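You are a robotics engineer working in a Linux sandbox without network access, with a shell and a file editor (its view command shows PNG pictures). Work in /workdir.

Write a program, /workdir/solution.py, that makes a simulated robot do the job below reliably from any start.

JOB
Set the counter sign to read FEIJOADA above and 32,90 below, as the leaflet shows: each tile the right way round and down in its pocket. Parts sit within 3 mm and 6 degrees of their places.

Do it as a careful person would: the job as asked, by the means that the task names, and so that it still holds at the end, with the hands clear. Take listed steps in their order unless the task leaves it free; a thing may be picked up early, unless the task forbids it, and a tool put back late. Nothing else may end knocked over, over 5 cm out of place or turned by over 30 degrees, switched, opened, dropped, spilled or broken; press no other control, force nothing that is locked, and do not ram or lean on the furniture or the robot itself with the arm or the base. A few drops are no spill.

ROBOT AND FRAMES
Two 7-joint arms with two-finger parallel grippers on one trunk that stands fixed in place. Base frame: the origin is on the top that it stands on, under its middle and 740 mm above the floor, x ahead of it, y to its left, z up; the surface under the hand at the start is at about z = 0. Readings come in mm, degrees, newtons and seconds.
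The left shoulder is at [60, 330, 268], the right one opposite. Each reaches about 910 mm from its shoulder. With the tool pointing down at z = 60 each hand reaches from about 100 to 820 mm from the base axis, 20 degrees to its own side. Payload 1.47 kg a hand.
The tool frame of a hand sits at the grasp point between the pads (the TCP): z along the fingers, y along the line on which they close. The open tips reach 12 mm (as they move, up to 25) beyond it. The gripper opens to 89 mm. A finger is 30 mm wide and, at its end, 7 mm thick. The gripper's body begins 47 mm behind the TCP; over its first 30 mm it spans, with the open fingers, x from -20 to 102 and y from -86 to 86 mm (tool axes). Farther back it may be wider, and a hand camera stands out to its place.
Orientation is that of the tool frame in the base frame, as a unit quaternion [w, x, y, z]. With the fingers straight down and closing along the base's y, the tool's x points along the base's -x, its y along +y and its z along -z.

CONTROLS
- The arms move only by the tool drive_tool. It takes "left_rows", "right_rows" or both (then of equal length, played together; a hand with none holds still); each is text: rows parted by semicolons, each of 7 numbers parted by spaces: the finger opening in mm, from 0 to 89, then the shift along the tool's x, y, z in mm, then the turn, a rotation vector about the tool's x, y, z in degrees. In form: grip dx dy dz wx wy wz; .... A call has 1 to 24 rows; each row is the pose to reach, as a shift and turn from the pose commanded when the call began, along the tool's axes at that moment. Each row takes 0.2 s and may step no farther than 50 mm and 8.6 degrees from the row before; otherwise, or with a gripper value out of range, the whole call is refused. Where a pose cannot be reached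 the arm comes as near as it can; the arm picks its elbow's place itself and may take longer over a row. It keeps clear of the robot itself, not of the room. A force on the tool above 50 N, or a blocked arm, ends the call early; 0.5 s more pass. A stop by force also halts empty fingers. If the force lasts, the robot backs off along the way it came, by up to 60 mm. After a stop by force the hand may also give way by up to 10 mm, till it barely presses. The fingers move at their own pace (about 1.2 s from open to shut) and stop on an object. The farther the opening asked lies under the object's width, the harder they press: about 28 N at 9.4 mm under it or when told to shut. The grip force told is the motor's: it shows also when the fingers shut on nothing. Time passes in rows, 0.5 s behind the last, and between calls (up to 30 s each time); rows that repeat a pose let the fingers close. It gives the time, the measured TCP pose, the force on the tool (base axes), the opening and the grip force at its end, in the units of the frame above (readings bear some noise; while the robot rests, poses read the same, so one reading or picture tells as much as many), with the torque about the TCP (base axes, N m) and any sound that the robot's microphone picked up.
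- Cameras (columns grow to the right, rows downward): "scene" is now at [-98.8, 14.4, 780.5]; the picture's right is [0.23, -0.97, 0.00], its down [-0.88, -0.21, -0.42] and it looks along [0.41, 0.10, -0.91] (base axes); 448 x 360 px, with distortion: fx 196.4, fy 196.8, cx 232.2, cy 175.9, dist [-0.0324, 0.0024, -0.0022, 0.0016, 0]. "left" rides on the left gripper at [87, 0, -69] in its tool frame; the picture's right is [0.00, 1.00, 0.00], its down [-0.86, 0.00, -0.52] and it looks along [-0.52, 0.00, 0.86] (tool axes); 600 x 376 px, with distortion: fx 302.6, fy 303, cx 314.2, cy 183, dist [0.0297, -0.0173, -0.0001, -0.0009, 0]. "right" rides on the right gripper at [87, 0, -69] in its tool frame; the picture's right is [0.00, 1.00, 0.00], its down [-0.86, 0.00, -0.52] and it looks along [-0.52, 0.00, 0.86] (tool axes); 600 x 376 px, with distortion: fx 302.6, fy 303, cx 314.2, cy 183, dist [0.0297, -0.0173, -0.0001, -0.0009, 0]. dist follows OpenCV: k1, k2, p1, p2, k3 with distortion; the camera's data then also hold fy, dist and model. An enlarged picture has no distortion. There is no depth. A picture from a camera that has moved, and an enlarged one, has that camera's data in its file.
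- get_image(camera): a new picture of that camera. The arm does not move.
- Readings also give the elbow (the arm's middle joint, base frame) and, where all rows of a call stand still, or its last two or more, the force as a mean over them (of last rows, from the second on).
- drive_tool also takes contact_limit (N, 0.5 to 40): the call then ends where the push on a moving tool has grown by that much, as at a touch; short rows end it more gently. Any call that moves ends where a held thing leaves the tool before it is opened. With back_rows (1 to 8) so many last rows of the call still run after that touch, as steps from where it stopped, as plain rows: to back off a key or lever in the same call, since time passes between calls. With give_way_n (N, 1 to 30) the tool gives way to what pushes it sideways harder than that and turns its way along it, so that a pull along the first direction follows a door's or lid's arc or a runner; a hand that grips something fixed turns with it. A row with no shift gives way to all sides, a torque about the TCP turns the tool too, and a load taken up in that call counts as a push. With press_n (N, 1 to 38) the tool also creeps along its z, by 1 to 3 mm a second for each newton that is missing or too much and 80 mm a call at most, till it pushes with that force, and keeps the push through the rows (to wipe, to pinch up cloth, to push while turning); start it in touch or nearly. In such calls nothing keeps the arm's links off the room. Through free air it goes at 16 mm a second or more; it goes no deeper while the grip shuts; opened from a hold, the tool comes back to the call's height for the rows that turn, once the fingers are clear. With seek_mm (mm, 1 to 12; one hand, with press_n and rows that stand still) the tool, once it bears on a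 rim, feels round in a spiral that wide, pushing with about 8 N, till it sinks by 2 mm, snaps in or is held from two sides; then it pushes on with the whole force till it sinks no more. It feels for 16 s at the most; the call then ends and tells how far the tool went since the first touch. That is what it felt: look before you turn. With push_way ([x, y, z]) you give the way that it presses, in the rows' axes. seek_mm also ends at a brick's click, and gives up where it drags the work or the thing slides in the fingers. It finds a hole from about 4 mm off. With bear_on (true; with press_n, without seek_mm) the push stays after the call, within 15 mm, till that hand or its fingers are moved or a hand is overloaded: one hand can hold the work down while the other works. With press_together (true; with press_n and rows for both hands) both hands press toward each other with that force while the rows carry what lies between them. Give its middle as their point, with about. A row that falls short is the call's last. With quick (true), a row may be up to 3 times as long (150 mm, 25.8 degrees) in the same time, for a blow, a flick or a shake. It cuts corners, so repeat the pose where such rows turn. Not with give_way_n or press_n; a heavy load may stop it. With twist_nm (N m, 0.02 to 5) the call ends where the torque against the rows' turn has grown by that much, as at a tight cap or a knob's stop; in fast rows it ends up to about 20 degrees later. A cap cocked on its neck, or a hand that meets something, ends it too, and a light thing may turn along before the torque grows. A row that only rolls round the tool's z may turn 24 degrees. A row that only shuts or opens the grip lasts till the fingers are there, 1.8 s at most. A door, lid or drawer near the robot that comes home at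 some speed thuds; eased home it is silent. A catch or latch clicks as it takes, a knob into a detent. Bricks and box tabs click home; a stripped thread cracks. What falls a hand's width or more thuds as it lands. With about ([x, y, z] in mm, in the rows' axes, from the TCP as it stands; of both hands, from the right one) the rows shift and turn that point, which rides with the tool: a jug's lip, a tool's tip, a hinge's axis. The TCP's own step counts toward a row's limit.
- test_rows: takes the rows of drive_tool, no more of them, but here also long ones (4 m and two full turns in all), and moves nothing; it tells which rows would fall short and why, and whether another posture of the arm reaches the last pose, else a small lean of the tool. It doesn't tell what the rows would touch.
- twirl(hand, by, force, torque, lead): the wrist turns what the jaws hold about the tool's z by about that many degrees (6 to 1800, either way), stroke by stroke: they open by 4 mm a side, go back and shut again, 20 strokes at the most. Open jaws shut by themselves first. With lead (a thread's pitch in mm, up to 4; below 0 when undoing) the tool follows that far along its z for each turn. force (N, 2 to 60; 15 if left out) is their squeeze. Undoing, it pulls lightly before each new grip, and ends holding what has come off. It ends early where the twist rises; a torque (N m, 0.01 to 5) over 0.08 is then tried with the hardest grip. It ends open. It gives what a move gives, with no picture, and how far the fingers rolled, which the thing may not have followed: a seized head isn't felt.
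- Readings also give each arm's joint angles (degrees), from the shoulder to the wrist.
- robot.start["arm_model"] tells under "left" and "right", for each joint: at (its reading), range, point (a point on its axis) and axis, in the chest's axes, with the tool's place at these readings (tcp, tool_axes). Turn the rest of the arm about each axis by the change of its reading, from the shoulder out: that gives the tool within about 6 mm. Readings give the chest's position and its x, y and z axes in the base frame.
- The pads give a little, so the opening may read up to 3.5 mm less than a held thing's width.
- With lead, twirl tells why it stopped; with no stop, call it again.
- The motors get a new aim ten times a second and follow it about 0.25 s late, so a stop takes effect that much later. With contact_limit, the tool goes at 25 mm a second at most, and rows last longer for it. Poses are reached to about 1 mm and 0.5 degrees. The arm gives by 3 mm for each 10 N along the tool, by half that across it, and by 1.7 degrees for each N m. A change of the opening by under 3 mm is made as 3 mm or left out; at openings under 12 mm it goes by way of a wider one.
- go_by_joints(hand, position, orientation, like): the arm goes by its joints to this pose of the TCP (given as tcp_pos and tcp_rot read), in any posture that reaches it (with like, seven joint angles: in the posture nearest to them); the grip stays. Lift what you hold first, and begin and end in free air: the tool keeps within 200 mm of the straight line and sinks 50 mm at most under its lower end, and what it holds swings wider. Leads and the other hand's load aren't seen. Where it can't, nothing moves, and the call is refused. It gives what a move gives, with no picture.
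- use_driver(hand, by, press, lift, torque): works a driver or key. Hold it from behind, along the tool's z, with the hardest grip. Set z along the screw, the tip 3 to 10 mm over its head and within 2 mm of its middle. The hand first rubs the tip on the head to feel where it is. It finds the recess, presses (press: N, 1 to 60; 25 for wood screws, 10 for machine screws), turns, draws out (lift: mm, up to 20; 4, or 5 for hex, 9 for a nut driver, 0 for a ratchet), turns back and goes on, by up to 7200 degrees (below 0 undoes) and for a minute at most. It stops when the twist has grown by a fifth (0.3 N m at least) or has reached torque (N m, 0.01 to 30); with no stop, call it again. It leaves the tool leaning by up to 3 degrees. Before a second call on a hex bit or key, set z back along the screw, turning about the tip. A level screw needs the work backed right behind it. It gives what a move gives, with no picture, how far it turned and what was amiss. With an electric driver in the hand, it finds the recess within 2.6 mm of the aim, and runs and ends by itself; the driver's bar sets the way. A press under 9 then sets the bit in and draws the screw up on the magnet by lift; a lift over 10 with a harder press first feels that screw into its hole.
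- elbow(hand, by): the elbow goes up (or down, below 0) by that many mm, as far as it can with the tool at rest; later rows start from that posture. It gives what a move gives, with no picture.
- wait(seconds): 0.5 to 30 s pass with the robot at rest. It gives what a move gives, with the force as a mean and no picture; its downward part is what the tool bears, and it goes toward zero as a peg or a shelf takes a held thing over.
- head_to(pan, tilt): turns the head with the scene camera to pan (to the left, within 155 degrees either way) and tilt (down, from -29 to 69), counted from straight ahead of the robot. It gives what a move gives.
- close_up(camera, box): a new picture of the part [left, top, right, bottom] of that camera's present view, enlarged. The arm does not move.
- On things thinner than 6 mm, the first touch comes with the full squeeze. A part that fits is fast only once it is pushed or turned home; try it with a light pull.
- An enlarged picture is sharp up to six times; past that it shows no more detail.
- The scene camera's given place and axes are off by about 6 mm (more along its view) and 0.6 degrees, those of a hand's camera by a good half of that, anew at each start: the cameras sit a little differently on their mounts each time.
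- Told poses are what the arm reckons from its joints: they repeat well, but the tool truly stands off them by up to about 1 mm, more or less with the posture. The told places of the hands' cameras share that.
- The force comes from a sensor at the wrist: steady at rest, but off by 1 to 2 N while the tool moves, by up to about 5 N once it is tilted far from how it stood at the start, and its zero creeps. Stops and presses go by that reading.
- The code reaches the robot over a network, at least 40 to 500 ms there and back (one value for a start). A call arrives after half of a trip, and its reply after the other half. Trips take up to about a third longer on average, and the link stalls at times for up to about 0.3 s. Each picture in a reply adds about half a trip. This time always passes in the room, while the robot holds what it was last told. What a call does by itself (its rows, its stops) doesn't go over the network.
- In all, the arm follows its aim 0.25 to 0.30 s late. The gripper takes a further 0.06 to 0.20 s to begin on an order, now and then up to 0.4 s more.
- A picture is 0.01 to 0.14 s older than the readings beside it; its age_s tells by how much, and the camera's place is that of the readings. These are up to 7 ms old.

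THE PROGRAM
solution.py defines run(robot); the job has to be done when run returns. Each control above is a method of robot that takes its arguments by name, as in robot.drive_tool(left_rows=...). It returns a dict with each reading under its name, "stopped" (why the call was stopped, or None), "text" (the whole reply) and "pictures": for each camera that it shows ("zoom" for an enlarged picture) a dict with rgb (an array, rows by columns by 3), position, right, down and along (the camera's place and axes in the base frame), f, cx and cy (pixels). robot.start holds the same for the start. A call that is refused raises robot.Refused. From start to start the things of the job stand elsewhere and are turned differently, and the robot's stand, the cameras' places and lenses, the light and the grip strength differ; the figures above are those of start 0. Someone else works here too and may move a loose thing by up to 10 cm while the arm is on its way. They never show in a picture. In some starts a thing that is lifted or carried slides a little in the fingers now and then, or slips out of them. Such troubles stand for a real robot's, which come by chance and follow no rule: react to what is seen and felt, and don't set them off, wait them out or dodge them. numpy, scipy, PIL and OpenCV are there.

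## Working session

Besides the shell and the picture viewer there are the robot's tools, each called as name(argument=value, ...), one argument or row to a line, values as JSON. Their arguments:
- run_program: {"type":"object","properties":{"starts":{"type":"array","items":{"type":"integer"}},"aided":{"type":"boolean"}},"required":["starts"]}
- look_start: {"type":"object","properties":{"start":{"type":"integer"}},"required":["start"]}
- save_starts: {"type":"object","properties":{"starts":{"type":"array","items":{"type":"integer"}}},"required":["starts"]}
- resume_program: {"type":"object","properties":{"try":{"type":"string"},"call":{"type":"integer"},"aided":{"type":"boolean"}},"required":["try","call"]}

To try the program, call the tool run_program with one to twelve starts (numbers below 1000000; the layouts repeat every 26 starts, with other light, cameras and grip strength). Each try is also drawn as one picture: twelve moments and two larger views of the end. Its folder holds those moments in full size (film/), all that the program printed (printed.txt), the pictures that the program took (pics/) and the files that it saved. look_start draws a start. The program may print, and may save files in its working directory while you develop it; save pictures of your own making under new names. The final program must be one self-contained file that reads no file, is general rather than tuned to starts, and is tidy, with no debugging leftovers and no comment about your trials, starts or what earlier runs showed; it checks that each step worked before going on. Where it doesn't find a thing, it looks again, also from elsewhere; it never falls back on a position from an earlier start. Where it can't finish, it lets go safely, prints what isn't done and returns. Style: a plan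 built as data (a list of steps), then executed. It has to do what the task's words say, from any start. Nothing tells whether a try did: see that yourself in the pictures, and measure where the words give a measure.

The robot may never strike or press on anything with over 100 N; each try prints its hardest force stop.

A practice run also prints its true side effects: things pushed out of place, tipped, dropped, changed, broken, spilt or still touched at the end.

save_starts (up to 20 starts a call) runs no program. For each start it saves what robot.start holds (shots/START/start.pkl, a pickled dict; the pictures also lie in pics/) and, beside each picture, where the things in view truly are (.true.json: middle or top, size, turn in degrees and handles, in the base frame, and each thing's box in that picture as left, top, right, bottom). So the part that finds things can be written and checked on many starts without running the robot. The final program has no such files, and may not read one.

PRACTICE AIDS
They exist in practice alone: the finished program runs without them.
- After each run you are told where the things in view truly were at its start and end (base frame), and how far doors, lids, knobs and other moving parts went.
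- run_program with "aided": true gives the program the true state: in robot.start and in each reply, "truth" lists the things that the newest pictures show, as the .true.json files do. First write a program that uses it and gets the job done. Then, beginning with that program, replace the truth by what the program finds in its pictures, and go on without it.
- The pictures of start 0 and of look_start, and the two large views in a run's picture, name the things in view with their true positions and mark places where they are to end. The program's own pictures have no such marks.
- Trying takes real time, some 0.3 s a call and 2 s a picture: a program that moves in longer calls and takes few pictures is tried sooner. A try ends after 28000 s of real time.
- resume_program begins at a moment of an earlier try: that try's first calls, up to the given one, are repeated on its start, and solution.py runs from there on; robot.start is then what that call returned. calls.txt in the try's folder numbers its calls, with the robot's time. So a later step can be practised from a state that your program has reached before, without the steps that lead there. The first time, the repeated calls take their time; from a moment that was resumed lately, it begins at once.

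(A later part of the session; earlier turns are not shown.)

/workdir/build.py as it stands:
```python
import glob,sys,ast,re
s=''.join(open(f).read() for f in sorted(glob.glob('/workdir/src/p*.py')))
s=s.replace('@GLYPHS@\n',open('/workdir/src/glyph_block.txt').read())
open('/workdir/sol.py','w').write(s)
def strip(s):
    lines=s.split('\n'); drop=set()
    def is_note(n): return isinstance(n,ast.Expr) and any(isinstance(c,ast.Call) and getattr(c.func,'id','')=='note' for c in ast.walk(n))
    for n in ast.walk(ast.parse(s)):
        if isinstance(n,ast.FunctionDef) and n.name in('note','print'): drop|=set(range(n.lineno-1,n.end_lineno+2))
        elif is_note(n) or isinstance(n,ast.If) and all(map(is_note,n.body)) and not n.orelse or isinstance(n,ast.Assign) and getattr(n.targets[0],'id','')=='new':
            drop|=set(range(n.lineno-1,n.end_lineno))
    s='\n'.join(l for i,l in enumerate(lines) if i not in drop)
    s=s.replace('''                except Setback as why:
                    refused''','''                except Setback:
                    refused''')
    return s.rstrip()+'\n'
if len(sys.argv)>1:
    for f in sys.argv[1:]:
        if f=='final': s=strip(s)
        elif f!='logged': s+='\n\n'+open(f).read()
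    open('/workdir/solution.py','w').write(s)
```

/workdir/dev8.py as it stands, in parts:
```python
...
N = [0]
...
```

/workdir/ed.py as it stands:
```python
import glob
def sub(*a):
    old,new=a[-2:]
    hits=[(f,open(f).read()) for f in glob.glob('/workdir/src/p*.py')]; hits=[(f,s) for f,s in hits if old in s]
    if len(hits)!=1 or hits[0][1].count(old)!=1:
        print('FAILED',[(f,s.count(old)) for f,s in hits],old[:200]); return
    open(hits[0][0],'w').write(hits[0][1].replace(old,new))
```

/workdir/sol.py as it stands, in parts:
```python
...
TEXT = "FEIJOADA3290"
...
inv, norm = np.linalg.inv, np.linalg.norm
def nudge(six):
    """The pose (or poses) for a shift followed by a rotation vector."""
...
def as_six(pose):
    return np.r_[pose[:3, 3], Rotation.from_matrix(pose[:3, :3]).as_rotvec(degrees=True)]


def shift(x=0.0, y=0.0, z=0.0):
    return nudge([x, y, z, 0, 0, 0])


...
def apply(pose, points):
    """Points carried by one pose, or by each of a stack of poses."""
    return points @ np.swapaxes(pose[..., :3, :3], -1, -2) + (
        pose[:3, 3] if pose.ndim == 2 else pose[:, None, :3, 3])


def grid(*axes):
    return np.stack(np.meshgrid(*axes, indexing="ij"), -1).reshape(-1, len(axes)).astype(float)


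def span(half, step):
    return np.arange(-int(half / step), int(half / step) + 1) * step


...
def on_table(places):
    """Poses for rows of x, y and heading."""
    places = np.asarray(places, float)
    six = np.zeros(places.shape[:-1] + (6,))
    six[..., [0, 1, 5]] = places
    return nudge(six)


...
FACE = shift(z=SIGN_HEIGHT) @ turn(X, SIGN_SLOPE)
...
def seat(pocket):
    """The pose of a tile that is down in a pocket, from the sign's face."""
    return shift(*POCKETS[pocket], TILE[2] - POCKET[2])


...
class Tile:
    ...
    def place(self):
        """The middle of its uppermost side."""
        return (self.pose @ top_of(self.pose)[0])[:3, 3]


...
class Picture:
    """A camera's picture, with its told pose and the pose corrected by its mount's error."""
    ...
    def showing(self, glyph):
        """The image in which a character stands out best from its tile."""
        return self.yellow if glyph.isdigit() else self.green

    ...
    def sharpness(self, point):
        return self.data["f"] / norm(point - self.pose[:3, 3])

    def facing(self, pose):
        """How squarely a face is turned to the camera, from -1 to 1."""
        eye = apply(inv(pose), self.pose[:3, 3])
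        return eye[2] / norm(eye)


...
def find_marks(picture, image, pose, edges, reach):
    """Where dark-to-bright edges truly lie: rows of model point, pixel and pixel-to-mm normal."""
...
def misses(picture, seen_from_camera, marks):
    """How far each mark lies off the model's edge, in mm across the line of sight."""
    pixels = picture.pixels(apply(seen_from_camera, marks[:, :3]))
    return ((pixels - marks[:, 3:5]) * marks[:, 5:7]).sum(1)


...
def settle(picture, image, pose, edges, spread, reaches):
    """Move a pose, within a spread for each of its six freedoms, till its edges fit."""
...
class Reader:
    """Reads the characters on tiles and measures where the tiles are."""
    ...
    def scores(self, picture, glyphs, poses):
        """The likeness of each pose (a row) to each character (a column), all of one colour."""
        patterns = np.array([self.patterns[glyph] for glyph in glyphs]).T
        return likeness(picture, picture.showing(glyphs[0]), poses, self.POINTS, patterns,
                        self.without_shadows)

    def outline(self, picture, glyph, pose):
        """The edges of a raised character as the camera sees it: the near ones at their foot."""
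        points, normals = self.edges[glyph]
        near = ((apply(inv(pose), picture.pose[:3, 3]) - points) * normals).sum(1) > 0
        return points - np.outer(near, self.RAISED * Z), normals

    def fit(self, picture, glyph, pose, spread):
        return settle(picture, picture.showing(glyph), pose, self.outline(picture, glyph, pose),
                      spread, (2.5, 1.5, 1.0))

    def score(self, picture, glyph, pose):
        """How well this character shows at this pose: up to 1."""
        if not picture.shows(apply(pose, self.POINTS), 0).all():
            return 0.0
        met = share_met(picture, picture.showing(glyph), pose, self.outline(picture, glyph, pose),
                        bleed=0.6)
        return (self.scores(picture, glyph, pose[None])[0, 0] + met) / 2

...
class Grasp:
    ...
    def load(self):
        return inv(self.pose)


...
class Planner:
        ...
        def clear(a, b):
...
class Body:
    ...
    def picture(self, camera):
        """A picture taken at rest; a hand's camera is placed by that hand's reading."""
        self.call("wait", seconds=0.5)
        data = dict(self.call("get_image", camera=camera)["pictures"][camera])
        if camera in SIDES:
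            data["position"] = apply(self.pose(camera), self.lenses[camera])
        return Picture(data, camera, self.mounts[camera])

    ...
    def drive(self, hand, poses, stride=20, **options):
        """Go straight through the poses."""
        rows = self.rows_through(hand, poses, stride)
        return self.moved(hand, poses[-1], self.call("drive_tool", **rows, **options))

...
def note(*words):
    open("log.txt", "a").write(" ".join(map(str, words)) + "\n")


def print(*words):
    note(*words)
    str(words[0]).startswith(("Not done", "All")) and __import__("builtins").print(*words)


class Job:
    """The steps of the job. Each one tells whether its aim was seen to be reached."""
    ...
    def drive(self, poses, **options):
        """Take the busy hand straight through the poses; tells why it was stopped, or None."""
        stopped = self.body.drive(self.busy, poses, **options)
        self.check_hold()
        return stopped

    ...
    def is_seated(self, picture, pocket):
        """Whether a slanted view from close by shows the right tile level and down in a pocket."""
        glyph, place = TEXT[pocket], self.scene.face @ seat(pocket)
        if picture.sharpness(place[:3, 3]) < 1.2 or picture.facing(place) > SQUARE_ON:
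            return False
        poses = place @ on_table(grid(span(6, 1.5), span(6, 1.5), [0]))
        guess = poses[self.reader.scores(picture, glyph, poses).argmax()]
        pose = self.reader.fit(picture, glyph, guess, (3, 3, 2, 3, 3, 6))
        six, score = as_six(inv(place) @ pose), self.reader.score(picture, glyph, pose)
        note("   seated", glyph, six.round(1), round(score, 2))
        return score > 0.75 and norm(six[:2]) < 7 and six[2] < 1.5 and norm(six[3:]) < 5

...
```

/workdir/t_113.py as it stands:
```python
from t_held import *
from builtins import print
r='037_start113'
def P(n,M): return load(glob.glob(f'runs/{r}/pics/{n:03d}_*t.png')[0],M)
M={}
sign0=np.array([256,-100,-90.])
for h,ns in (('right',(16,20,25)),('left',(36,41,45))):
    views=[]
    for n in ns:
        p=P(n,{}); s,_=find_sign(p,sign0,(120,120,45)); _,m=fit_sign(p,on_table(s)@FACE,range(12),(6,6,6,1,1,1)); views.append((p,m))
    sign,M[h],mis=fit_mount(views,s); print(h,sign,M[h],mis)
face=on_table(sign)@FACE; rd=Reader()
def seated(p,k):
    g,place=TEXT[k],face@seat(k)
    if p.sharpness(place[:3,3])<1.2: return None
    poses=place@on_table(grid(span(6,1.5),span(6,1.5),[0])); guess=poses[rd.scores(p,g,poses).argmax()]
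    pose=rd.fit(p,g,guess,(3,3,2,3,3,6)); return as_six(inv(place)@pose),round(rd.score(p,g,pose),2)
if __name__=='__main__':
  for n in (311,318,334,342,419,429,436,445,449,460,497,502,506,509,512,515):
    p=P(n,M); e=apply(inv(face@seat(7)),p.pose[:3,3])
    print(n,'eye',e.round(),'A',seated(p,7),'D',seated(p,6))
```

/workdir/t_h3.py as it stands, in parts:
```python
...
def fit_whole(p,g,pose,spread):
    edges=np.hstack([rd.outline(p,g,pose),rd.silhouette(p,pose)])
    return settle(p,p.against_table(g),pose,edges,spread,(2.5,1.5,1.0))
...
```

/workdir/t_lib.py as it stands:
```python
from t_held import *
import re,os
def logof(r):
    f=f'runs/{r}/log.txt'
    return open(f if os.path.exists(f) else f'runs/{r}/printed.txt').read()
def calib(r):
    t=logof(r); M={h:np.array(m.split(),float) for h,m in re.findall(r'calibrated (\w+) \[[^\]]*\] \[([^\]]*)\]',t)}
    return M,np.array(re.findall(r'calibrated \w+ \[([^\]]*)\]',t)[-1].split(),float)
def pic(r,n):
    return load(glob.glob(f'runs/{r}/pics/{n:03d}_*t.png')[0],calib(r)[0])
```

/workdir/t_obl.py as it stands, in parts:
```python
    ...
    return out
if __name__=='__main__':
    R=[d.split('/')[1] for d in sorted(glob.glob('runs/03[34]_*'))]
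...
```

run_program(
  starts=[113,4,68],
  aided=true,
)

```text
start 113: the program ran to its end; ended at 1388 s after 856 calls; force stops 0; side effects: none; picture: runs/039_start113/film.png
truly, at the start (base frame, mm): letter f tile middle [423.0, -507.0, 9.0], turned 99.0 degrees; letter e tile middle [176.0, -332.0, 9.0], turned 93.0 degrees; letter i tile middle [558.0, 221.0, 9.0], turned 168.0 degrees; letter j tile middle [266.0, 125.0, 9.0], turned 62.0 degrees; letter o tile middle [314.0, -357.0, 9.0], turned -4.0 degrees; letter a tile middle [70.0, 116.0, 9.0], turned 148.0 degrees; letter d tile middle [254.0, -571.0, 9.0], turned 53.0 degrees; letter a tile middle [74.0, -485.0, 9.0], turned -114.0 degrees; figure three tile middle [109.0, 2.0, 9.0], turned -41.0 degrees; figure two tile middle [338.0, -476.0, 9.0], turned -150.0 degrees; figure nine tile middle [230.0, -405.0, 9.0], turned 24.0 degrees; figure zero tile middle [380.0, 289.0, 9.0], turned 5.0 degrees; sign leaflet middle [538.0, -193.0, 133.0], turned -106.0 degrees; counter sign middle [256.0, -100.0, 36.0], turned -90.0 degrees; letter r tile middle [370.0, 150.0, 9.0], turned -93.0 degrees; figure five tile middle [285.0, 230.0, 9.0], turned -83.0 degrees
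truly, at the end (base frame, mm): letter f tile middle [277.0, 40.0, 57.0], turned -90.0 degrees; letter e tile middle [277.0, -1.0, 57.0], turned -90.0 degrees; letter i tile middle [276.0, -40.0, 56.0], turned -90.0 degrees; letter j tile middle [276.0, -81.0, 57.0], turned -90.0 degrees; letter o tile middle [276.0, -120.0, 56.0], turned -90.0 degrees; letter a tile middle [70.0, 116.0, 9.0], turned 148.0 degrees; letter d tile middle [254.0, -571.0, 9.0], turned 53.0 degrees; letter a tile middle [74.0, -485.0, 9.0], turned -114.0 degrees; figure three tile middle [109.0, 2.0, 9.0], turned -41.0 degrees; figure two tile middle [207.0, -100.0, 38.0], turned -90.0 degrees; figure nine tile middle [230.0, -405.0, 9.0], turned 24.0 degrees; figure zero tile middle [207.0, -196.0, 38.0], turned 91.0 degrees
Not done: A, D, A, 3, 9 not set.

start 4: the program ran to its end; ended at 2590 s after 1383 calls; force stops 0; side effects: none; picture: runs/039_start4/film.png
truly, at the start (base frame, mm): letter f tile middle [524.0, -288.0, 9.0], turned -129.0 degrees; letter e tile middle [132.0, -101.0, 9.0], turned 105.0 degrees; letter i tile middle [564.0, 317.0, 9.0], turned -5.0 degrees; letter j tile middle [243.0, 308.0, 9.0], turned -96.0 degrees; letter o tile middle [358.0, -223.0, 9.0], turned -63.0 degrees; letter a tile middle [328.0, 315.0, 9.0], turned -168.0 degrees; letter d tile middle [350.0, -471.0, 9.0], turned -121.0 degrees; figure three tile middle [124.0, 208.0, 9.0], turned 130.0 degrees; figure two tile middle [400.0, -320.0, 9.0], turned 173.0 degrees; figure nine tile middle [275.0, -227.0, 9.0], turned -86.0 degrees; figure zero tile middle [502.0, 441.0, 9.0], turned -110.0 degrees; sign leaflet middle [575.0, -18.0, 133.0], turned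 -92.0 degrees; counter sign middle [306.0, 50.0, 36.0], turned -90.0 degrees; letter r tile middle [420.0, 300.0, 9.0], turned -93.0 degrees
truly, at the end (base frame, mm): letter f tile middle [326.0, 189.0, 56.0], turned -90.0 degrees; letter e tile middle [326.0, 150.0, 56.0], turned -90.0 degrees; letter i tile middle [326.0, 110.0, 56.0], turned 90.0 degrees; letter j tile middle [326.0, 70.0, 56.0], turned -90.0 degrees; letter o tile middle [326.0, 30.0, 56.0], turned -90.0 degrees; letter a tile middle [328.0, 315.0, 9.0], turned -168.0 degrees; letter d tile middle [350.0, -471.0, 9.0], turned -121.0 degrees; letter a tile middle [220.0, -410.0, 9.0], turned 145.0 degrees; figure three tile middle [124.0, 208.0, 9.0], turned 130.0 degrees; figure two tile middle [257.0, 50.0, 38.0], turned -90.0 degrees; figure nine tile middle [275.0, -227.0, 9.0], turned -86.0 degrees; figure zero tile middle [257.0, -46.0, 38.0], turned 90.0 degrees
Not done: A, D, A, 3, 9 not set.

start 68: the program ran to its end; ended at 1467 s after 860 calls; force stops 0; side effects: none; picture: runs/039_start68/film.png
truly, at the start (base frame, mm): letter f tile middle [408.0, -266.0, 9.0], turned -8.0 degrees; letter e tile middle [295.0, -188.0, 9.0], turned 58.0 degrees; letter i tile middle [418.0, 368.0, 9.0], turned 106.0 degrees; letter j tile middle [321.0, 309.0, 9.0], turned 97.0 degrees; letter o tile middle [441.0, -99.0, 9.0], turned -34.0 degrees; letter a tile middle [261.0, 352.0, 9.0], turned -180.0 degrees; letter d tile middle [458.0, -333.0, 9.0], turned -115.0 degrees; letter a tile middle [279.0, -425.0, 9.0], turned 137.0 degrees; figure three tile middle [157.0, 223.0, 9.0], turned 118.0 degrees; figure two tile middle [257.0, -314.0, 9.0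], turned 79.0 degrees; figure nine tile middle [163.0, -224.0, 9.0], turned -106.0 degrees; figure zero tile middle [391.0, 500.0, 9.0], turned -92.0 degrees; counter sign middle [306.0, 50.0, 36.0], turned -90.0 degrees; sign leaflet middle [597.0, 38.0, 133.0], turned -95.0 degrees
truly, at the end (base frame, mm): letter f tile middle [326.0, 190.0, 56.0], turned -90.0 degrees; letter e tile middle [327.0, 150.0, 57.0], turned -90.0 degrees; letter i tile middle [326.0, 110.0, 56.0], turned 90.0 degrees; letter j tile middle [326.0, 69.0, 56.0], turned -90.0 degrees; letter o tile middle [326.0, 30.0, 56.0], turned 90.0 degrees; letter a tile middle [261.0, 352.0, 9.0], turned -180.0 degrees; letter d tile middle [458.0, -333.0, 9.0], turned -115.0 degrees; letter a tile middle [279.0, -425.0, 9.0], turned 137.0 degrees; figure three tile middle [157.0, 223.0, 9.0], turned 118.0 degrees; figure two tile middle [257.0, 50.0, 38.0], turned -90.0 degrees; figure nine tile middle [163.0, -224.0, 9.0], turned -106.0 degrees; figure zero tile middle [257.0, -46.0, 38.0], turned 90.0 degrees
Not done: A, D, A, 3, 9 not set.
```

```bash
cd /workdir && cat > t_cock.py <<'E'
from t_lib import *
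from builtins import print
import sol, pickle
from multiprocessing import Pool
sol.note=lambda *a:None
rd=Reader()
def samples():
    out=[]
    for f in sorted(glob.glob('runs/03[89]_*/seat*.pkl')+glob.glob('runs/04[0-9]_*/seat*.pkl')):
        k,data,cam,mount,face,t,kind=pickle.load(open(f,'rb'))
        z=t['centre'][2]-(56.4 if k<8 else 37.8)
        label='ok' if abs(t['tilt']-15)<1.5 and z<1.1 else 'x' if t['tilt']>=16.5 and t['tilt']<22 else 'y' if t['tilt']<13 or t['tilt']>=22 else 'flat'
        out.append((f,label,t))
    return out
def get(item):
    if isinstance(item,str):
        k,data,cam,mount,face,t,kind=pickle.load(open(item,'rb')); return Picture(data,cam,mount),face,k
    r,name,k=item; M,sign=calib(r)
    return load(f'runs/{r}/pics/{name}',M),on_table(sign)@FACE,k
def settle7(picture,image,pose,edges,spread,reaches,bleed):
    spread=np.r_[spread,bleed]; v=np.zeros(7); to_camera=inv(picture.pose)@pose
    noise=0.1+0.3/picture.sharpness(pose[:3,3])
    for reach in reaches:
        marks=find_marks(picture,image,pose@nudge(v[:6]),edges,reach)
        if len(marks)<8: break
        def errors(x):
            off=(misses(picture,to_camera@nudge(x[:6]),marks)-x[6])/noise
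            return np.r_[off/(1+off*off/4)**.25,x/spread]
        v=least_squares(errors,v,max_nfev=12,xtol=1e-3).x
    return pose@nudge(v[:6]),v[6]
def far_border(p,pose,depth,inset):
    pts,nor=rd.BORDER
    far=((apply(inv(pose),p.pose[:3,3])-pts)*nor).sum(1)>0
    return (pts+inset*nor-depth*Z)[far],nor[far]
def feats(item):
    p,face,k=get(item); g,place=TEXT[k],face@seat(k)
    if p.sharpness(place[:3,3])<1.2: return None
    poses=place@on_table(grid(span(6,1.5),span(6,1.5),[0])); guess=poses[rd.scores(p,g,poses).argmax()]
    pose=rd.fit(p,g,guess,(3,3,2,3,3,6)); sc=rd.score(p,g,pose)
    if sc<=.75: return None
    F={'eye':apply(inv(place),p.pose[:3,3]),'g':g,'sc':sc,'old':as_six(inv(place)@pose)}
    flat=rd.fit(p,g,guess,(3,3,0,0,0,6)); F['flat']=as_six(inv(place)@flat)
    im=p.showing(g); out=rd.outline(p,g,guess)
    q,b=settle7(p,im,guess,out,(3,3,3,6,6,6),(2.5,1.5,1.0),.3); F['b']=np.r_[as_six(inv(place)@q),b]
    e=np.hstack([out,far_border(p,guess,1.1,.6)])
    q,b=settle7(p,im,guess,e,(3,3,3,6,6,6),(2.5,1.5,1.0),.3); F['bb']=np.r_[as_six(inv(place)@q),b]
    return F
if __name__=='__main__':
    S=samples(); items=[(f,l) for f,l,t in S]
    items+=[((r[0],r[1],r[2]),'ok') for r in pickle.load(open('obl.pkl','rb')) if r[5]>.9 and norm(r[4][:2])<7]
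    with Pool(2) as pool: Fs=pool.map(feats,[i for i,l in items],20)
    rows=[(i,l,F) for (i,l),F in zip(items,Fs) if F]
    pickle.dump(rows,open('cock.pkl','wb'))
    from collections import Counter
    print(Counter((l,F['g']=='I') for i,l,F in rows))
E
time OMP_NUM_THREADS=1 OPENBLAS_NUM_THREADS=1 python3 t_cock.py
cat > t_cock2.py <<'E'
import pickle,numpy as np
np.set_printoptions(precision=1,suppress=True,linewidth=170)
rows=pickle.load(open('cock.pkl','rb')); N=np.linalg.norm
fac=lambda F:F['eye'][2]/N(F['eye'])
for isI in (False,True):
  for key in ('old','b','bb'):
    for l in ('ok','x','y','flat'):
        R=[F for i,ll,F in rows if ll==l and (F['g']=='I')==isI and .75<fac(F)<.975]
        if not R: continue
        A=np.array([F[key] for F in R]); pc=[1,5,50,95,99] if l=='ok' else [0,5,50,95,100]
        s=f"{'I' if isI else '-'} {key:3} {l:4} {len(R):4} z {np.percentile(A[:,2],pc)} tilt {np.percentile(N(A[:,3:5],axis=1),pc)}"
        if key=='old': s+=f" flat {np.percentile([N(F['flat'][:2]) for F in R],pc)}"
        else: s+=f" bleed {np.median(A[:,6]):.2f}"
        print(s)
E
python3 t_cock2.py
```

```text
Counter({('ok', False): 1810, ('ok', True): 257, ('x', False): 51, ('x', True): 46, ('y', False): 42, ('y', True): 23, ('flat', False): 10})
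- old ok   1456 z [-4.5 -3.7 -1.8 -0.6 -0.2] tilt [0.1 0.2 0.7 2.1 2.7] flat [0.1 0.3 1.2 2.2 2.6]
- old x      45 z [-2.8 -1.6  0.6  2.2  2.9] tilt [ 3.4  5.3  9.7 11.8 12.3] flat [0.1 0.5 1.4 2.8 3.6]
- old y      41 z [-1.9 -0.8  1.   1.8  2.5] tilt [ 2.   3.   6.1  9.6 10.5] flat [0.2 1.  3.5 6.7 6.9]
- old flat   10 z [1.  1.  1.4 1.9 1.9] tilt [0.1 0.6 3.4 5.  5.3] flat [1.  1.4 3.1 7.  7.1]
- b   ok   1456 z [-2.3 -1.9 -0.7  0.5  1.4] tilt [0.1 0.2 0.9 2.1 2.8] bleed 0.12
- b   x      45 z [-0.3 -0.1  1.5  2.9  3.3] tilt [ 5.9  7.  11.4 12.8 13.1] bleed 0.11
- b   y      41 z [-0.3  0.2  2.2  3.2  3.4] tilt [ 3.2  4.1  7.4  9.4 10. ] bleed 0.18
- b   flat   10 z [2.3 2.4 2.9 4.2 4.3] tilt [0.8 1.  1.9 4.  4.1] bleed 0.15
- bb  ok   1456 z [-1.5 -1.   1.   2.9  3.8] tilt [0.1 0.2 0.9 2.5 3.2] bleed 0.18
- bb  x      45 z [2.  2.2 4.5 5.3 8.9] tilt [ 9.3  9.6 12.6 14.3 14.7] bleed 0.20
- bb  y      41 z [2.2 2.8 4.  4.9 6. ] tilt [ 6.2  6.9  9.4 10.7 10.8] bleed 0.25
- bb  flat   10 z [4.8 4.9 5.3 7.3 7.5] tilt [0.2 0.6 2.2 3.7 3.9] bleed 0.24
I old ok    202 z [-4.  -3.4 -1.8 -0.5  0.2] tilt [0.1 0.2 1.5 5.  8.5] flat [0.1 0.2 1.1 2.2 2.6]
I old x      46 z [-2.4 -2.3 -1.4  0.1  0.5] tilt [ 0.4  0.6  1.4 10.4 11.1] flat [0.1 0.5 1.5 2.4 2.9]
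I old y      23 z [-1.7 -1.5  1.4  2.5  2.9] tilt [0.5 1.4 4.  4.9 5.1] flat [2.3 3.1 4.3 4.8 5. ]
I b   ok    202 z [-1.9 -1.4 -0.5 -0.   0.2] tilt [0.2 0.3 1.  2.4 3.2] bleed 0.11
I b   x      46 z [-0.7 -0.5  0.5  2.1  3.2] tilt [0.8 1.1 2.1 5.6 6.7] bleed 0.19
I b   y      23 z [-1.8 -0.9  1.6  3.1  3.5] tilt [1.7 1.9 6.3 7.4 7.8] bleed 0.02
I bb  ok    202 z [-0.8 -0.4  1.7  3.7  4.5] tilt [0.1 0.2 1.  3.2 3.5] bleed 0.18
I bb  x      46 z [1.5 1.7 3.8 8.1 8.7] tilt [12.1 12.1 12.9 14.3 15.5] bleed 0.21
I bb  y      23 z [3.4 3.6 4.4 6.1 7.6] tilt [ 7.9  8.1  9.9 10.7 11.8] bleed 0.13
real	0m55.027s
user	1m46.239s
sys	0m1.204s
```

```bash
cd /workdir && cat > t_cock3.py <<'E'
from t_cock import *
V={'s.6':(0,1.1,.6),'s.3':(0,1.1,.3),'s0':(0,1.1,0),'b.3':(1,1.1,.3),'b0':(1,1.1,0),'b.3d':(1,1.8,.3)}
def feats(item):
    p,face,k=get(item); g,place=TEXT[k],face@seat(k)
    poses=place@on_table(grid(span(6,1.5),span(6,1.5),[0])); guess=poses[rd.scores(p,g,poses).argmax()]
    im=p.showing(g); out=rd.outline(p,g,guess); F={'eye':apply(inv(place),p.pose[:3,3]),'g':g}
    for key,(b,d,i) in V.items():
        e=np.hstack([out,far_border(p,guess,d,i)])
        q=settle7(p,im,guess,e,(3,3,3,6,6,6),(2.5,1.5,1.0),.3)[0] if b else settle(p,im,guess,e,(3,3,3,6,6,6),(2.5,1.5,1.0))
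        F[key]=np.r_[as_six(inv(place)@q),rd.score(p,g,q)]
    return F
if __name__=='__main__':
    rows=pickle.load(open('cock.pkl','rb'))
    with Pool(2) as pool: Fs=pool.map(feats,[r[0] for r in rows],20)
    rows=[(i,l,F) for (i,l,_),F in zip(rows,Fs)]; pickle.dump(rows,open('cock3.pkl','wb'))
    np.set_printoptions(precision=1)
    fac=lambda F:F['eye'][2]/norm(F['eye'])
    for key in V:
      for name,lo,hi in (('slant',.7,.975),('square',.975,2)):
        s=f'{key:5}{name:7}'
        for l in ('ok','x','y','flat'):
            A=np.array([F[key] for i,ll,F in rows if ll==l and lo<fac(F)<hi])
            if not len(A): continue
            t=norm(A[:,3:5],axis=1)
            if l=='ok': s+=f" ok{len(A)} z {np.percentile(A[:,2],[1,50,99])} t {np.percentile(t,[50,99,100])} sc {np.percentile(A[:,6],1):.2f}"
            else: s+=f" |{l}{len(A)} z>{A[:,2].min():.1f} t>{t.min():.1f}"
        print(s)
E
time OMP_NUM_THREADS=1 OPENBLAS_NUM_THREADS=1 python3 t_cock3.py
```

```text
s.6  slant   ok1748 z [-2.9  0.6  5.8] t [ 1.4  5.2 25.4] sc 0.91 |x91 z>-2.1 t>7.4 |y64 z>0.5 t>5.6 |flat10 z>3.8 t>1.4
s.6  square  ok196 z [-2.5  3.7  7. ] t [ 2.9 21.6 24.1] sc 0.91 |x5 z>6.0 t>10.9 |y1 z>6.6 t>21.0
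s.3  slant   ok1748 z [-3.5 -0.7  2.9] t [1.1 3.4 9.2] sc 0.92 |x91 z>-3.2 t>7.6 |y64 z>-0.1 t>6.3 |flat10 z>3.1 t>1.1
s.3  square  ok196 z [-3.3  1.1  3.6] t [1.9 6.  7.6] sc 0.97 |x5 z>3.8 t>11.6 |y1 z>3.9 t>16.5
s0   slant   ok1748 z [-4.4 -1.9  0.2] t [1.1 3.  4.2] sc 0.92 |x91 z>-1.9 t>8.9 |y64 z>-0.9 t>6.5 |flat10 z>2.4 t>0.7
s0   square  ok196 z [-3.7 -1.1  0.7] t [1.8 4.1 4.4] sc 0.98 |x5 z>1.6 t>11.3 |y1 z>1.8 t>11.1
b.3  slant   ok1748 z [-2.8 -0.4  1.7] t [0.9 2.7 3.7] sc 0.92 |x91 z>-0.1 t>9.1 |y64 z>1.1 t>6.4 |flat10 z>3.9 t>0.7
b.3  square  ok196 z [-1.4  0.4  2. ] t [1.6 4.5 4.9] sc 0.98 |x5 z>3.4 t>10.6 |y1 z>3.4 t>7.3
b0   slant   ok1748 z [-4.5 -1.8 -0.3] t [1.  2.9 4.2] sc 0.92 |x91 z>-1.7 t>8.8 |y64 z>-0.2 t>6.3 |flat10 z>2.9 t>1.1
b0   square  ok196 z [-2.7 -1.4 -0.2] t [1.9 3.9 4.4] sc 0.97 |x5 z>1.4 t>11.0 |y1 z>1.7 t>8.2
b.3d slant   ok1748 z [-1.4  0.4  2. ] t [0.6 1.9 3.5] sc 0.91 |x91 z>1.5 t>10.4 |y64 z>1.6 t>5.9 |flat10 z>4.4 t>0.7
b.3d square  ok196 z [-1.   0.8  2.4] t [1.2 3.4 4. ] sc 0.98 |x5 z>3.6 t>10.7 |y1 z>3.7 t>8.0
real	1m24.774s
user	2m45.890s
sys	0m0.281s
```

```bash
cd /workdir && sed -i "s/^V=.*/V={'s0':(0,1.1,0),'s0d':(0,1.8,0),'s.15d':(0,1.8,.15),'s0dd':(0,2.4,0),'s.15dd':(0,2.4,.15)}/" t_cock3.py && OMP_NUM_THREADS=1 OPENBLAS_NUM_THREADS=1 python3 t_cock3.py
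cat > t_113b.py <<'E'
from t_113 import *
from t_cock import far_border
np.set_printoptions(precision=1)
for n in (311,318,419,445,449,460,497,515):
    p=P(n,M); s=f'{n} facing {p.facing(face@seat(7)):.3f}'
    for k in (7,6):
        g,place=TEXT[k],face@seat(k)
        poses=place@on_table(grid(span(6,1.5),span(6,1.5),[0])); guess=poses[rd.scores(p,g,poses).argmax()]
        q=settle(p,p.showing(g),guess,np.hstack([rd.outline(p,g,guess),far_border(p,guess,1.8,0)]),(3,3,3,6,6,6),(2.5,1.5,1.0))
        s+=f' {g} {as_six(inv(place)@q)}'
    print(s)
E
python3 t_113b.py; rm -f log.txt
```

```text
s0   slant   ok1748 z [-4.4 -1.9  0.2] t [1.1 3.  4.2] sc 0.92 |x91 z>-1.9 t>8.9 |y64 z>-0.9 t>6.5 |flat10 z>2.4 t>0.7
s0   square  ok196 z [-3.7 -1.1  0.7] t [1.8 4.1 4.4] sc 0.98 |x5 z>1.6 t>11.3 |y1 z>1.8 t>11.1
s0d  slant   ok1748 z [-3.7 -1.2  0.7] t [0.7 2.8 6.7] sc 0.92 |x91 z>-3.7 t>7.1 |y64 z>-0.6 t>6.3 |flat10 z>2.6 t>1.0
s0d  square  ok196 z [-3.6 -0.6  1.3] t [1.3 4.4 5.3] sc 0.98 |x5 z>1.9 t>11.4 |y1 z>2.1 t>11.6
s.15dslant   ok1748 z [-3.4 -0.5  2.1] t [0.9 3.6 9.7] sc 0.92 |x91 z>-3.3 t>7.2 |y64 z>-0.3 t>6.5 |flat10 z>2.9 t>1.2
s.15dsquare  ok196 z [-3.5  0.5  2.7] t [1.4 6.5 7.8] sc 0.98 |x5 z>3.0 t>11.7 |y1 z>3.0 t>13.9
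s0dd slant   ok1748 z [-3.6 -0.7  1.2] t [1.4 4.1 9.2] sc 0.91 |x91 z>-3.4 t>7.2 |y64 z>-0.6 t>6.5 |flat10 z>2.5 t>0.8
s0dd square  ok196 z [-3.7 -0.2  1.7] t [1.4 6.3 7.4] sc 0.98 |x5 z>2.0 t>11.2 |y1 z>2.4 t>12.0
s.15ddslant   ok1748 z [-3.7  0.   2.5] t [ 1.7  5.4 12.4] sc 0.91 |x91 z>-3.0 t>7.5 |y64 z>-0.5 t>6.8 |flat10 z>2.5 t>0.7
s.15ddsquare  ok196 z [-3.7  0.9  3.2] t [ 1.7  9.  10.1] sc 0.98 |x5 z>3.1 t>10.9 |y1 z>3.3 t>14.3
right [ 256.61 -100.15  -89.96] [-0.44  0.41 10.66 -0.3  -0.21 -0.04] 0.42433826633077304
left [256.68 -99.24 -89.93] [ 1.87  1.87 -3.66  0.12 -0.37 -0.08] 0.3526879672526127
311 facing 0.991 A [  1.4  -0.5   2.7   0.2 -11.8  -0.3] D [ 0.6 -0.1 -0.2 -0.1  0.1  0. ]
318 facing 0.997 A [  1.   -0.9   4.    0.9 -12.   -0.3] D [ 0.3 -0.5 -0.9  0.3  4.6 -0. ]
419 facing 0.883 A [ -0.3  -0.3   2.    0.1 -12.7  -0.2] D [-1.6  0.3 -1.5  0.7 -0.6 -0.4]
445 facing 0.841 A [  1.8  -1.6   0.6  -0.4 -13.4  -0. ] D [ 0.9 -1.4 -2.8 -0.8 -1.  -0.2]
449 facing 0.956 A [ -0.7  -1.7   0.1  -1.1 -11.2   0. ] D [-2.  -1.4 -3.1 -1.4  1.3  0.4]
460 facing 0.860 A [  1.   -0.4   2.3  -0.7 -12.3  -0.1] D [ 0.4 -0.1 -0.9  0.1  1.  -0.1]
497 facing 0.882 A [ 0.1 -0.3 -0.2  0.  -0.2  0.1] D [ 0.1 -0.2 -0.5  0.1  0.4 -0.1]
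515 facing 0.840 A [ 1.  -1.  -1.3 -0.3 -0.5 -0.1] D [ 1.1 -1.2 -2.4 -0.3 -0.5 -0.1]
```

```bash
cd /workdir && grep -E "^(set|cock|the|insp)" runs/039_start4/log.txt | cut -c1-70 | sort | uniq -c | sort -rn | head -8; cp src_v8/* src/ && python3 - <<'E'
from ed import sub
sub('''    def score(self, picture, glyph, pose):
        """How well this character''','''    def fit_whole(self, picture, glyph, pose):
        """Fit the far edges of the tile's face along with its character, which alone shows a
        small tilt too faintly."""
        points, normals = self.BORDER
        far = ((apply(inv(pose), picture.pose[:3, 3]) - points) * normals).sum(1) > 0
        edges = np.hstack([self.outline(picture, glyph, pose),
                           (points[far] - self.RAISED * Z, normals[far])])
        return settle(picture, picture.showing(glyph), pose, edges, (3, 3, 3, 6, 6, 6),
                      (2.5, 1.5, 1.0))

    def score(self, picture, glyph, pose):
        """How well this character''')
sub('''        pose = self.reader.fit(picture, glyph, guess, (3, 3, 2, 3, 3, 6))
''','''        pose = self.reader.fit_whole(picture, glyph, guess)
''')
E
diff -r src src_v8; cat > dev9.py <<'E'
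# practice: leave each tile on its pocket's rim once (the I up to three times)
import time as _t
_rng = np.random.default_rng(int(_t.time()))
_lower, _insert = Job.lower, Job.insert
DONE = {}
def insert(self, pocket, reach):
    self.now = pocket
    return _insert(self, pocket, reach)
def lower(self, tool, face):
    if DONE.get(self.now, 0) >= (3 if TEXT[self.now] == "I" else 1):
        return _lower(self, tool, face)
    DONE[self.now] = DONE.get(self.now, 0) + 1
    off = [(2.6, 0), (-2.6, 0), (0, -2.8), (0, -2.2), (0, 2.8)][_rng.integers(5)]
    at = lambda *o: shift(*(face[:3, :3] @ o)) @ tool
    self.inspected.clear()
    self.drive([at(0, 0, 30), at(*off, 12)], stride=8, contact_limit=6)
    self.drive([at(*off, 6.5)], stride=2, contact_limit=5)
    note("   RIM", TEXT[self.now], off)
    return True
Job.lower, Job.insert = lower, insert
E
python3 build.py dev9.py
```

```text
     13 the tile was not where it had been seen
     13 the tile does not sit in its pocket
     10 the left arm found no clear way
      8 the right arm found no clear way
      5 the tile needs another grasp
      3 the tile does not lie well in the fingers
      2 cock: no tile I is to be seen within reach
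diff -r src/p2_vision.py src_v8/p2_vision.py
298,307d297
<     def fit_whole(self, picture, glyph, pose):
<         """Fit the far edges of the tile's face along with its character, which alone shows a
<         small tilt too faintly."""
<         points, normals = self.BORDER
<         far = ((apply(inv(pose), picture.pose[:3, 3]) - points) * normals).sum(1) > 0
<         edges = np.hstack([self.outline(picture, glyph, pose),
<                            (points[far] - self.RAISED * Z, normals[far])])
<         return settle(picture, picture.showing(glyph), pose, edges, (3, 3, 3, 6, 6, 6),
<                       (2.5, 1.5, 1.0))
< 
diff -r src/p6_job.py src_v8/p6_job.py
325c325
<         pose = self.reader.fit_whole(picture, glyph, guess)
---
>         pose = self.reader.fit(picture, glyph, guess, (3, 3, 2, 3, 3, 6))
```

run_program(
  starts=[9,2,21,14],
)

```text
start 9: the program ran to its end; ended at 1106 s after 585 calls; force stops 0; side effects: none; picture: runs/040_start9/film.png
truly, at the start (base frame, mm): letter f tile middle [423.0, -507.0, 9.0], turned 99.0 degrees; letter e tile middle [176.0, -332.0, 9.0], turned 93.0 degrees; letter i tile middle [557.0, 221.0, 9.0], turned 168.0 degrees; letter j tile middle [266.0, 125.0, 9.0], turned 62.0 degrees; letter o tile middle [314.0, -357.0, 9.0], turned -4.0 degrees; letter a tile middle [70.0, 116.0, 9.0], turned 148.0 degrees; letter d tile middle [254.0, -571.0, 9.0], turned 53.0 degrees; letter a tile middle [74.0, -485.0, 9.0], turned -114.0 degrees; figure three tile middle [109.0, 2.0, 9.0], turned -41.0 degrees; figure two tile middle [338.0, -476.0, 9.0], turned -150.0 degrees; figure nine tile middle [230.0, -405.0, 9.0], turned 24.0 degrees; figure zero tile middle [380.0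, 289.0, 9.0], turned 5.0 degrees; sign leaflet middle [538.0, -193.0, 133.0], turned -106.0 degrees; counter sign middle [256.0, -100.0, 36.0], turned -90.0 degrees; letter r tile middle [370.0, 150.0, 9.0], turned -93.0 degrees; figure five tile middle [285.0, 230.0, 9.0], turned -83.0 degrees
truly, at the end (base frame, mm): letter f tile middle [276.0, 40.0, 56.0], turned -90.0 degrees; letter e tile middle [276.0, 0.0, 57.0], turned -90.0 degrees; letter i tile middle [276.0, -40.0, 56.0], turned -90.0 degrees; letter j tile middle [276.0, -80.0, 56.0], turned -90.0 degrees; letter o tile middle [276.0, -120.0, 56.0], turned 90.0 degrees; letter a tile middle [276.0, -160.0, 56.0], turned -90.0 degrees; letter d tile middle [276.0, -200.0, 57.0], turned -90.0 degrees; letter a tile middle [276.0, -240.0, 56.0], turned -90.0 degrees; figure three tile middle [207.0, -60.0, 38.0], turned -90.0 degrees; figure two tile middle [207.0, -100.0, 38.0], turned -90.0 degrees; figure nine tile middle [207.0, -156.0, 38.0], turned -90.0 degrees; figure zero tile middle [207.0, -196.0, 38.0], turned -90.0 degrees
All tiles are set.

start 2: the program ran to its end; ended at 932 s after 571 calls; force stops 0; side effects: none; picture: runs/040_start2/film.png
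truly, at the start (base frame, mm): letter f tile middle [453.0, -297.0, 9.0], turned 148.0 degrees; letter e tile middle [120.0, -137.0, 9.0], turned 172.0 degrees; letter i tile middle [494.0, 454.0, 9.0], turned -139.0 degrees; letter j tile middle [310.0, 351.0, 9.0], turned -83.0 degrees; letter o tile middle [361.0, -138.0, 9.0], turned 84.0 degrees; letter d tile middle [256.0, -283.0, 9.0], turned 134.0 degrees; letter a tile middle [105.0, -244.0, 9.0], turned -60.0 degrees; figure three tile middle [176.0, 349.0, 9.0], turned -98.0 degrees; figure two tile middle [333.0, -208.0, 9.0], turned 9.0 degrees; figure nine tile middle [265.0, -198.0, 9.0], turned -78.0 degrees; figure zero tile middle [247.0, 582.0, 9.0], turned -124.0 degrees; counter sign middle [306.0, 100.0, 36.0], turned -90.0 degrees; sign leaflet middle [590.0, 26.0, 133.0], turned -81.0 degrees; letter r tile middle [420.0, 350.0, 9.0], turned -93.0 degrees
truly, at the end (base frame, mm): letter f tile middle [326.0, 240.0, 56.0], turned -90.0 degrees; letter e tile middle [327.0, 200.0, 57.0], turned -90.0 degrees; letter i tile middle [326.0, 160.0, 56.0], turned -90.0 degrees; letter j tile middle [326.0, 120.0, 56.0], turned -90.0 degrees; letter o tile middle [326.0, 80.0, 56.0], turned -90.0 degrees; letter a tile middle [326.0, 40.0, 56.0], turned -90.0 degrees; letter d tile middle [326.0, 0.0, 56.0], turned -90.0 degrees; letter a tile middle [326.0, -41.0, 56.0], turned -90.0 degrees; figure three tile middle [257.0, 140.0, 38.0], turned -90.0 degrees; figure two tile middle [257.0, 100.0, 38.0], turned -90.0 degrees; figure nine tile middle [257.0, 44.0, 38.0], turned -90.0 degrees; figure zero tile middle [257.0, 4.0, 38.0], turned 90.0 degrees
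All tiles are set.

start 21: the program ran to its end; ended at 1127 s after 661 calls; force stops 0; side effects: none; picture: runs/040_start21/film.png
truly, at the start (base frame, mm): letter f tile middle [436.0, 52.0, 9.0], turned -81.0 degrees; letter e tile middle [170.0, 140.0, 9.0], turned -61.0 degrees; letter i tile middle [406.0, 633.0, 9.0], turned 72.0 degrees; letter j tile middle [301.0, 506.0, 9.0], turned 126.0 degrees; letter o tile middle [267.0, 26.0, 9.0], turned -128.0 degrees; letter d tile middle [371.0, -230.0, 9.0], turned 72.0 degrees; letter a tile middle [277.0, -136.0, 9.0], turned -31.0 degrees; figure two tile middle [382.0, -114.0, 9.0], turned -16.0 degrees; figure nine tile middle [124.0, 40.0, 9.0], turned 99.0 degrees; figure zero tile middle [418.0, 696.0, 9.0], turned -112.0 degrees; counter sign middle [306.0, 250.0, 36.0], turned -90.0 degrees; sign leaflet middle [580.0, 355.0, 133.0], turned -97.0 degrees
truly, at the end (base frame, mm): letter f tile middle [327.0, 390.0, 57.0], turned -90.0 degrees; letter e tile middle [326.0, 350.0, 56.0], turned -90.0 degrees; letter i tile middle [326.0, 310.0, 56.0], turned -90.0 degrees; letter j tile middle [326.0, 269.0, 56.0], turned -90.0 degrees; letter o tile middle [326.0, 230.0, 56.0], turned -90.0 degrees; letter a tile middle [326.0, 190.0, 56.0], turned -90.0 degrees; letter d tile middle [326.0, 150.0, 56.0], turned -90.0 degrees; letter a tile middle [326.0, 110.0, 56.0], turned -90.0 degrees; figure three tile middle [257.0, 290.0, 38.0], turned -90.0 degrees; figure two tile middle [257.0, 250.0, 38.0], turned -90.0 degrees; figure nine tile middle [257.0, 194.0, 38.0], turned -90.0 degrees; figure zero tile middle [257.0, 154.0, 38.0], turned 90.0 degrees
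All tiles are set.

start 14: the program ran to its end; ended at 918 s after 600 calls; force stops 0; side effects: none; picture: runs/040_start14/film.png
truly, at the start (base frame, mm): letter f tile middle [367.0, -129.0, 9.0], turned 141.0 degrees; letter e tile middle [98.0, -16.0, 9.0], turned 105.0 degrees; letter i tile middle [402.0, 599.0, 9.0], turned -108.0 degrees; letter j tile middle [324.0, 520.0, 9.0], turned 177.0 degrees; letter o tile middle [308.0, -28.0, 9.0], turned 52.0 degrees; letter d tile middle [453.0, -255.0, 9.0], turned 127.0 degrees; letter a tile middle [346.0, -231.0, 9.0], turned -125.0 degrees; figure two tile middle [377.0, 11.0, 9.0], turned -79.0 degrees; figure nine tile middle [224.0, -97.0, 9.0], turned 100.0 degrees; figure zero tile middle [233.0, 731.0, 9.0], turned 146.0 degrees; counter sign middle [306.0, 250.0, 36.0], turned -90.0 degrees; sign leaflet middle [571.0, 157.0, 133.0], turned -102.0 degrees; letter r tile middle [420.0, 500.0, 9.0], turned -93.0 degrees; figure five tile middle [335.0, 580.0, 9.0], turned -83.0 degrees
truly, at the end (base frame, mm): letter f tile middle [326.0, 390.0, 56.0], turned -90.0 degrees; letter e tile middle [326.0, 349.0, 56.0], turned -90.0 degrees; letter i tile middle [326.0, 310.0, 56.0], turned -90.0 degrees; letter j tile middle [326.0, 270.0, 56.0], turned -90.0 degrees; letter o tile middle [326.0, 230.0, 57.0], turned -90.0 degrees; letter a tile middle [326.0, 190.0, 56.0], turned -90.0 degrees; letter d tile middle [326.0, 150.0, 56.0], turned -90.0 degrees; letter a tile middle [327.0, 110.0, 57.0], turned -90.0 degrees; figure three tile middle [257.0, 290.0, 38.0], turned -90.0 degrees; figure two tile middle [257.0, 249.0, 38.0], turned -90.0 degrees; figure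 nine tile middle [257.0, 194.0, 38.0], turned -90.0 degrees; figure zero tile middle [257.0, 154.0, 38.0], turned 90.0 degrees
All tiles are set.
```

```bash
cd /workdir && for s in 9 2 21 14; do f=runs/040_start$s/log.txt; echo "$s rim $(grep -c RIM $f) caught $(grep -c 'does not sit' $f) takes-after-inspect $(sed -n '/^  inspect/,$p' $f | grep -c '^  take') order $(grep '^  take' $f | awk '{print $2}' | uniq | tr -d '\n')"; grep -E "^set" $f | grep -v "does not sit" | cut -c1-80 | sort | uniq -c; done; echo; grep -v -E "^   (pic|sign|down|in |REC|held)" runs/039_start4/log.txt | grep -n -B26 -m1 "no tile I" | cut -c1-130
```

```text
9 rim 14 caught 9 takes-after-inspect 0 order FEIJOADA3290
      1 set the F: the tile needs another grasp
      1 set the I: the tile needs another grasp
2 rim 13 caught 9 takes-after-inspect 0 order FEIJOADA3290
      1 set the D: the tile needs another grasp
      1 set the E: the tile needs another grasp
      1 set the J: the fingers did not get hold of the tile
21 rim 14 caught 11 takes-after-inspect 0 order FEIJOADA3290
      1 set the 0: the tile needs another grasp
      2 set the F: the tile needs another grasp
      5 set the I: the tile needs another grasp
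      1 set the J: the J slipped out of the fingers
14 rim 12 caught 7 takes-after-inspect 0 order FEIJOADA3290
      1 set the 0: the 0 slipped out of the fingers
      1 set the 2: the tile needs another grasp
      1 set the A: the tile needs another grasp
      1 set the E: the tile needs another grasp
      1 set the O: the tile needs another grasp

152-   search I [ 60. 260.  18.] 61 False
153-   move: go_by_joints was refused: it found no way there; n [  30.  -10.    0.  105.    0.   85. -115.] [134. -90. -13. 172. -
154-   move: go_by_joints was refused: it found no way there; n [  65.  -35.    0.  135.    0.   80. -115.] [134. -90. -13. 172. -
155-   move: go_by_joints was refused: it found no way there; n [138. -80.  -9. 155.  -9. 104. -16.] [134. -90. -13. 172. -12.  97
156-   move: go_by_joints was refused: it found no way there; n [132. -81. -17. 138. -19. 120. -31.] [134. -90. -13. 172. -12.  97
157-the right arm found no clear way
158-   move: go_by_joints was refused: it found no way there; n [  65.  -35.    0.  135.    0.   80. -107.] [  67.   20.   33.   9
159-   move: go_by_joints was refused: it found no way there; n [  64.  -32.    1.  118.   -0.   94. -108.] [  67.   20.   33.   9
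160-the left arm found no clear way
161-   search I [  60. -250.   18.] 59 False
162-   search I [60. 20. 18.] 56 False
163-   search I [600. 200.  18.] 55 True
164-the left arm found no clear way
165-   search I [ -60. -430.   18.] 53 True
166-   search I [ 690. -160.   18.] 44 False
167-the right arm found no clear way
168-   search I [-60. 380.  18.] 40 True
169-   search I [-30. 140.  18.] 32 True
170-   search I [ 300. -520.   18.] 31 True
171-   search I [360. 560.  18.] 25 True
172-   search I [ 600. -610.   18.] 22 True
173-   search I [  30. -400.   18.] 14 False
174-   search I [-60. 710.  18.] 12 True
175-   search I [ 30. 710.  18.] 8 True
176-   search I [690. 710.  18.] 6 True
177-   search I [ 690. -610.   18.] 2 True
178:cock: no tile I is to be seen within reach
```

```bash
cd /workdir && grep -v -E "^   (pic|sign|down|in |held)" runs/039_start4/log.txt | grep -v search | sed -n '/RIM/,$p' | awk '!/REC/ || /hover/' | cut -c1-100 | head -70
```

```text
   RIM (2, 0)
   REC I hover [325.0, 108.0, 59.0] -93.0 19
   saw [('I', 323.0, 110.0, 65.0, 0.9)]
the tile does not sit in its pocket
  take I left [323. 110.  65.] cost 19 42.0 18 [ 47. -29.   2. 160. -19.  43. 152.]
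  insert 20 [ 39. -40.   1. 172.   6.  28. -57.]
   RIM (-2, 0)
   REC I hover [325.0, 112.0, 59.0] 93.0 20
   saw [('I', 324.0, 111.0, 65.0, 1.0)]
the tile does not sit in its pocket
  take I left [324. 111.  65.] cost 19 42.0 31 [ 49. -27.   2. 158. -22.  46. 157.]
the tile was not where it had been seen
  take I left [324. 108.  65.] cost 19 42.0 9 [ 44. -30.   2. 162. -10.  36. -38.]
  insert 20 [ 39. -40.   1. 172.   6.  28. -57.]
the tile does not lie well in the fingers
  lay [130.  49.  18.] [  66.  -17.   -1.  156.   18.   49. -128.]
  take I left [130.  49.  18.] cost 0 42.0 0 [ 76. -24.   0. 162.   0.  42.  76.]
  insert 13 [ 46. -30.   2. 161. -16.  39. -31.]
   RIM (0, -2.2)
   REC I hover [321.0, 110.0, 58.0] -90.0 5
   saw [('I', 321.0, 112.0, 63.0, 1.0)]
the tile does not sit in its pocket
  take I left [321. 112.  63.] cost 169 42.0 11 [ 49. -23.   1. 153. -18.  50. 148.]
the tile was not where it had been seen
  take I left [320. 108.  63.] cost 169 42.0 2 [ 40. -31.   0. 162.   3.  37. -51.]
the tile was not where it had been seen
  take I left [320. 111.  64.] cost 169 42.0 8 [ 47. -20.   1. 150. -14.  53. 146.]
the tile was not where it had been seen
  take I left [321. 108.  65.] cost 169 42.0 4 [ 39. -30.   0. 161.   5.  39. -55.]
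the tile was not where it had been seen
  take I left [320. 112.  64.] cost 197 42.0 6 [ 46. -20.   0. 149. -10.  52. 142.]
the tile was not where it had been seen
  take I left [321. 108.  64.] cost 197 42.0 6 [ 37. -30.  -0. 160.   9.  41. -61.]
the tile was not where it had been seen
  take I left [320. 111.  64.] cost 197 42.0 5 [ 45. -19.   0. 148.  -8.  53. 140.]
the tile was not where it had been seen
  take I left [320. 108.  64.] cost 223 42.0 25 [ 26. -35.   2. 166.  36.  39. -91.]
  insert 58 [  26.  -47.    7.  177.   50.   31. -101.]
   RIM (0, 2.2)
   REC I hover [326.0, 110.0, 56.0] -90.0 15
   saw [('I', 324.0, 107.0, 58.0, 1.0)]
the tile does not sit in its pocket
  take I left [324. 107.  58.] cost 197 42.0 4 [ 42. -30.   1. 161.  -4.  38. -46.]
the tile was not where it had been seen
  take I left [324. 111.  62.] cost 197 42.0 22 [ 50. -20.   1. 150. -19.  52. 156.]
the tile needs another grasp
  take I left [324. 108.  63.] cost 169 42.0 3 [ 42. -34.   1. 166.  -2.  33. -48.]
the tile was not where it had been seen
  take I left [324. 110.  62.] cost 131 42.0 93 [120.  12. -58. 127. -19.  76. 164.]
the tile was not where it had been seen
  take I left [324. 109.  61.] cost 73 42.0 15 [ 47. -27.   1. 158. -18.  45. 151.]
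the tile was not where it had been seen
what was taken for the tile is out of reach
the left arm found no clear way
the left arm found no clear way
the right arm found no clear way
   move: go_by_joints was refused: it found no way there; n [-109.  -46.  -21.  141.  -12.   96.  -4
   move: go_by_joints was refused: it found no way there; n [-124.  -57.  -29.  142.  -13.  110. -14
   move: go_by_joints was refused: it found no way there; n [-134.  -71.  -36.  143.  -27.  121. -16
   move: go_by_joints was refused: it found no way there; n [-125.  -62.  -33.  126.  -23.  129. -15
the left arm found no clear way
the right arm found no clear way
the right arm found no clear way
the left arm found no clear way
   move: go_by_joints was refused: it found no way there; n [  30.  -10.    0.  105.    0.   85. -11
   move: go_by_joints was refused: it found no way there; n [  65.  -35.    0.  135.    0.   80. -11
   move: go_by_joints was refused: it found no way there; n [138. -80.  -9. 155.  -9. 104. -16.] [13
   move: go_by_joints was refused: it found no way there; n [132. -81. -17. 138. -19. 120. -31.] [13
the right arm found no clear way
   move: go_by_joints was refused: it found no way there; n [  65.  -35.    0.  135.    0.   80. -10
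```

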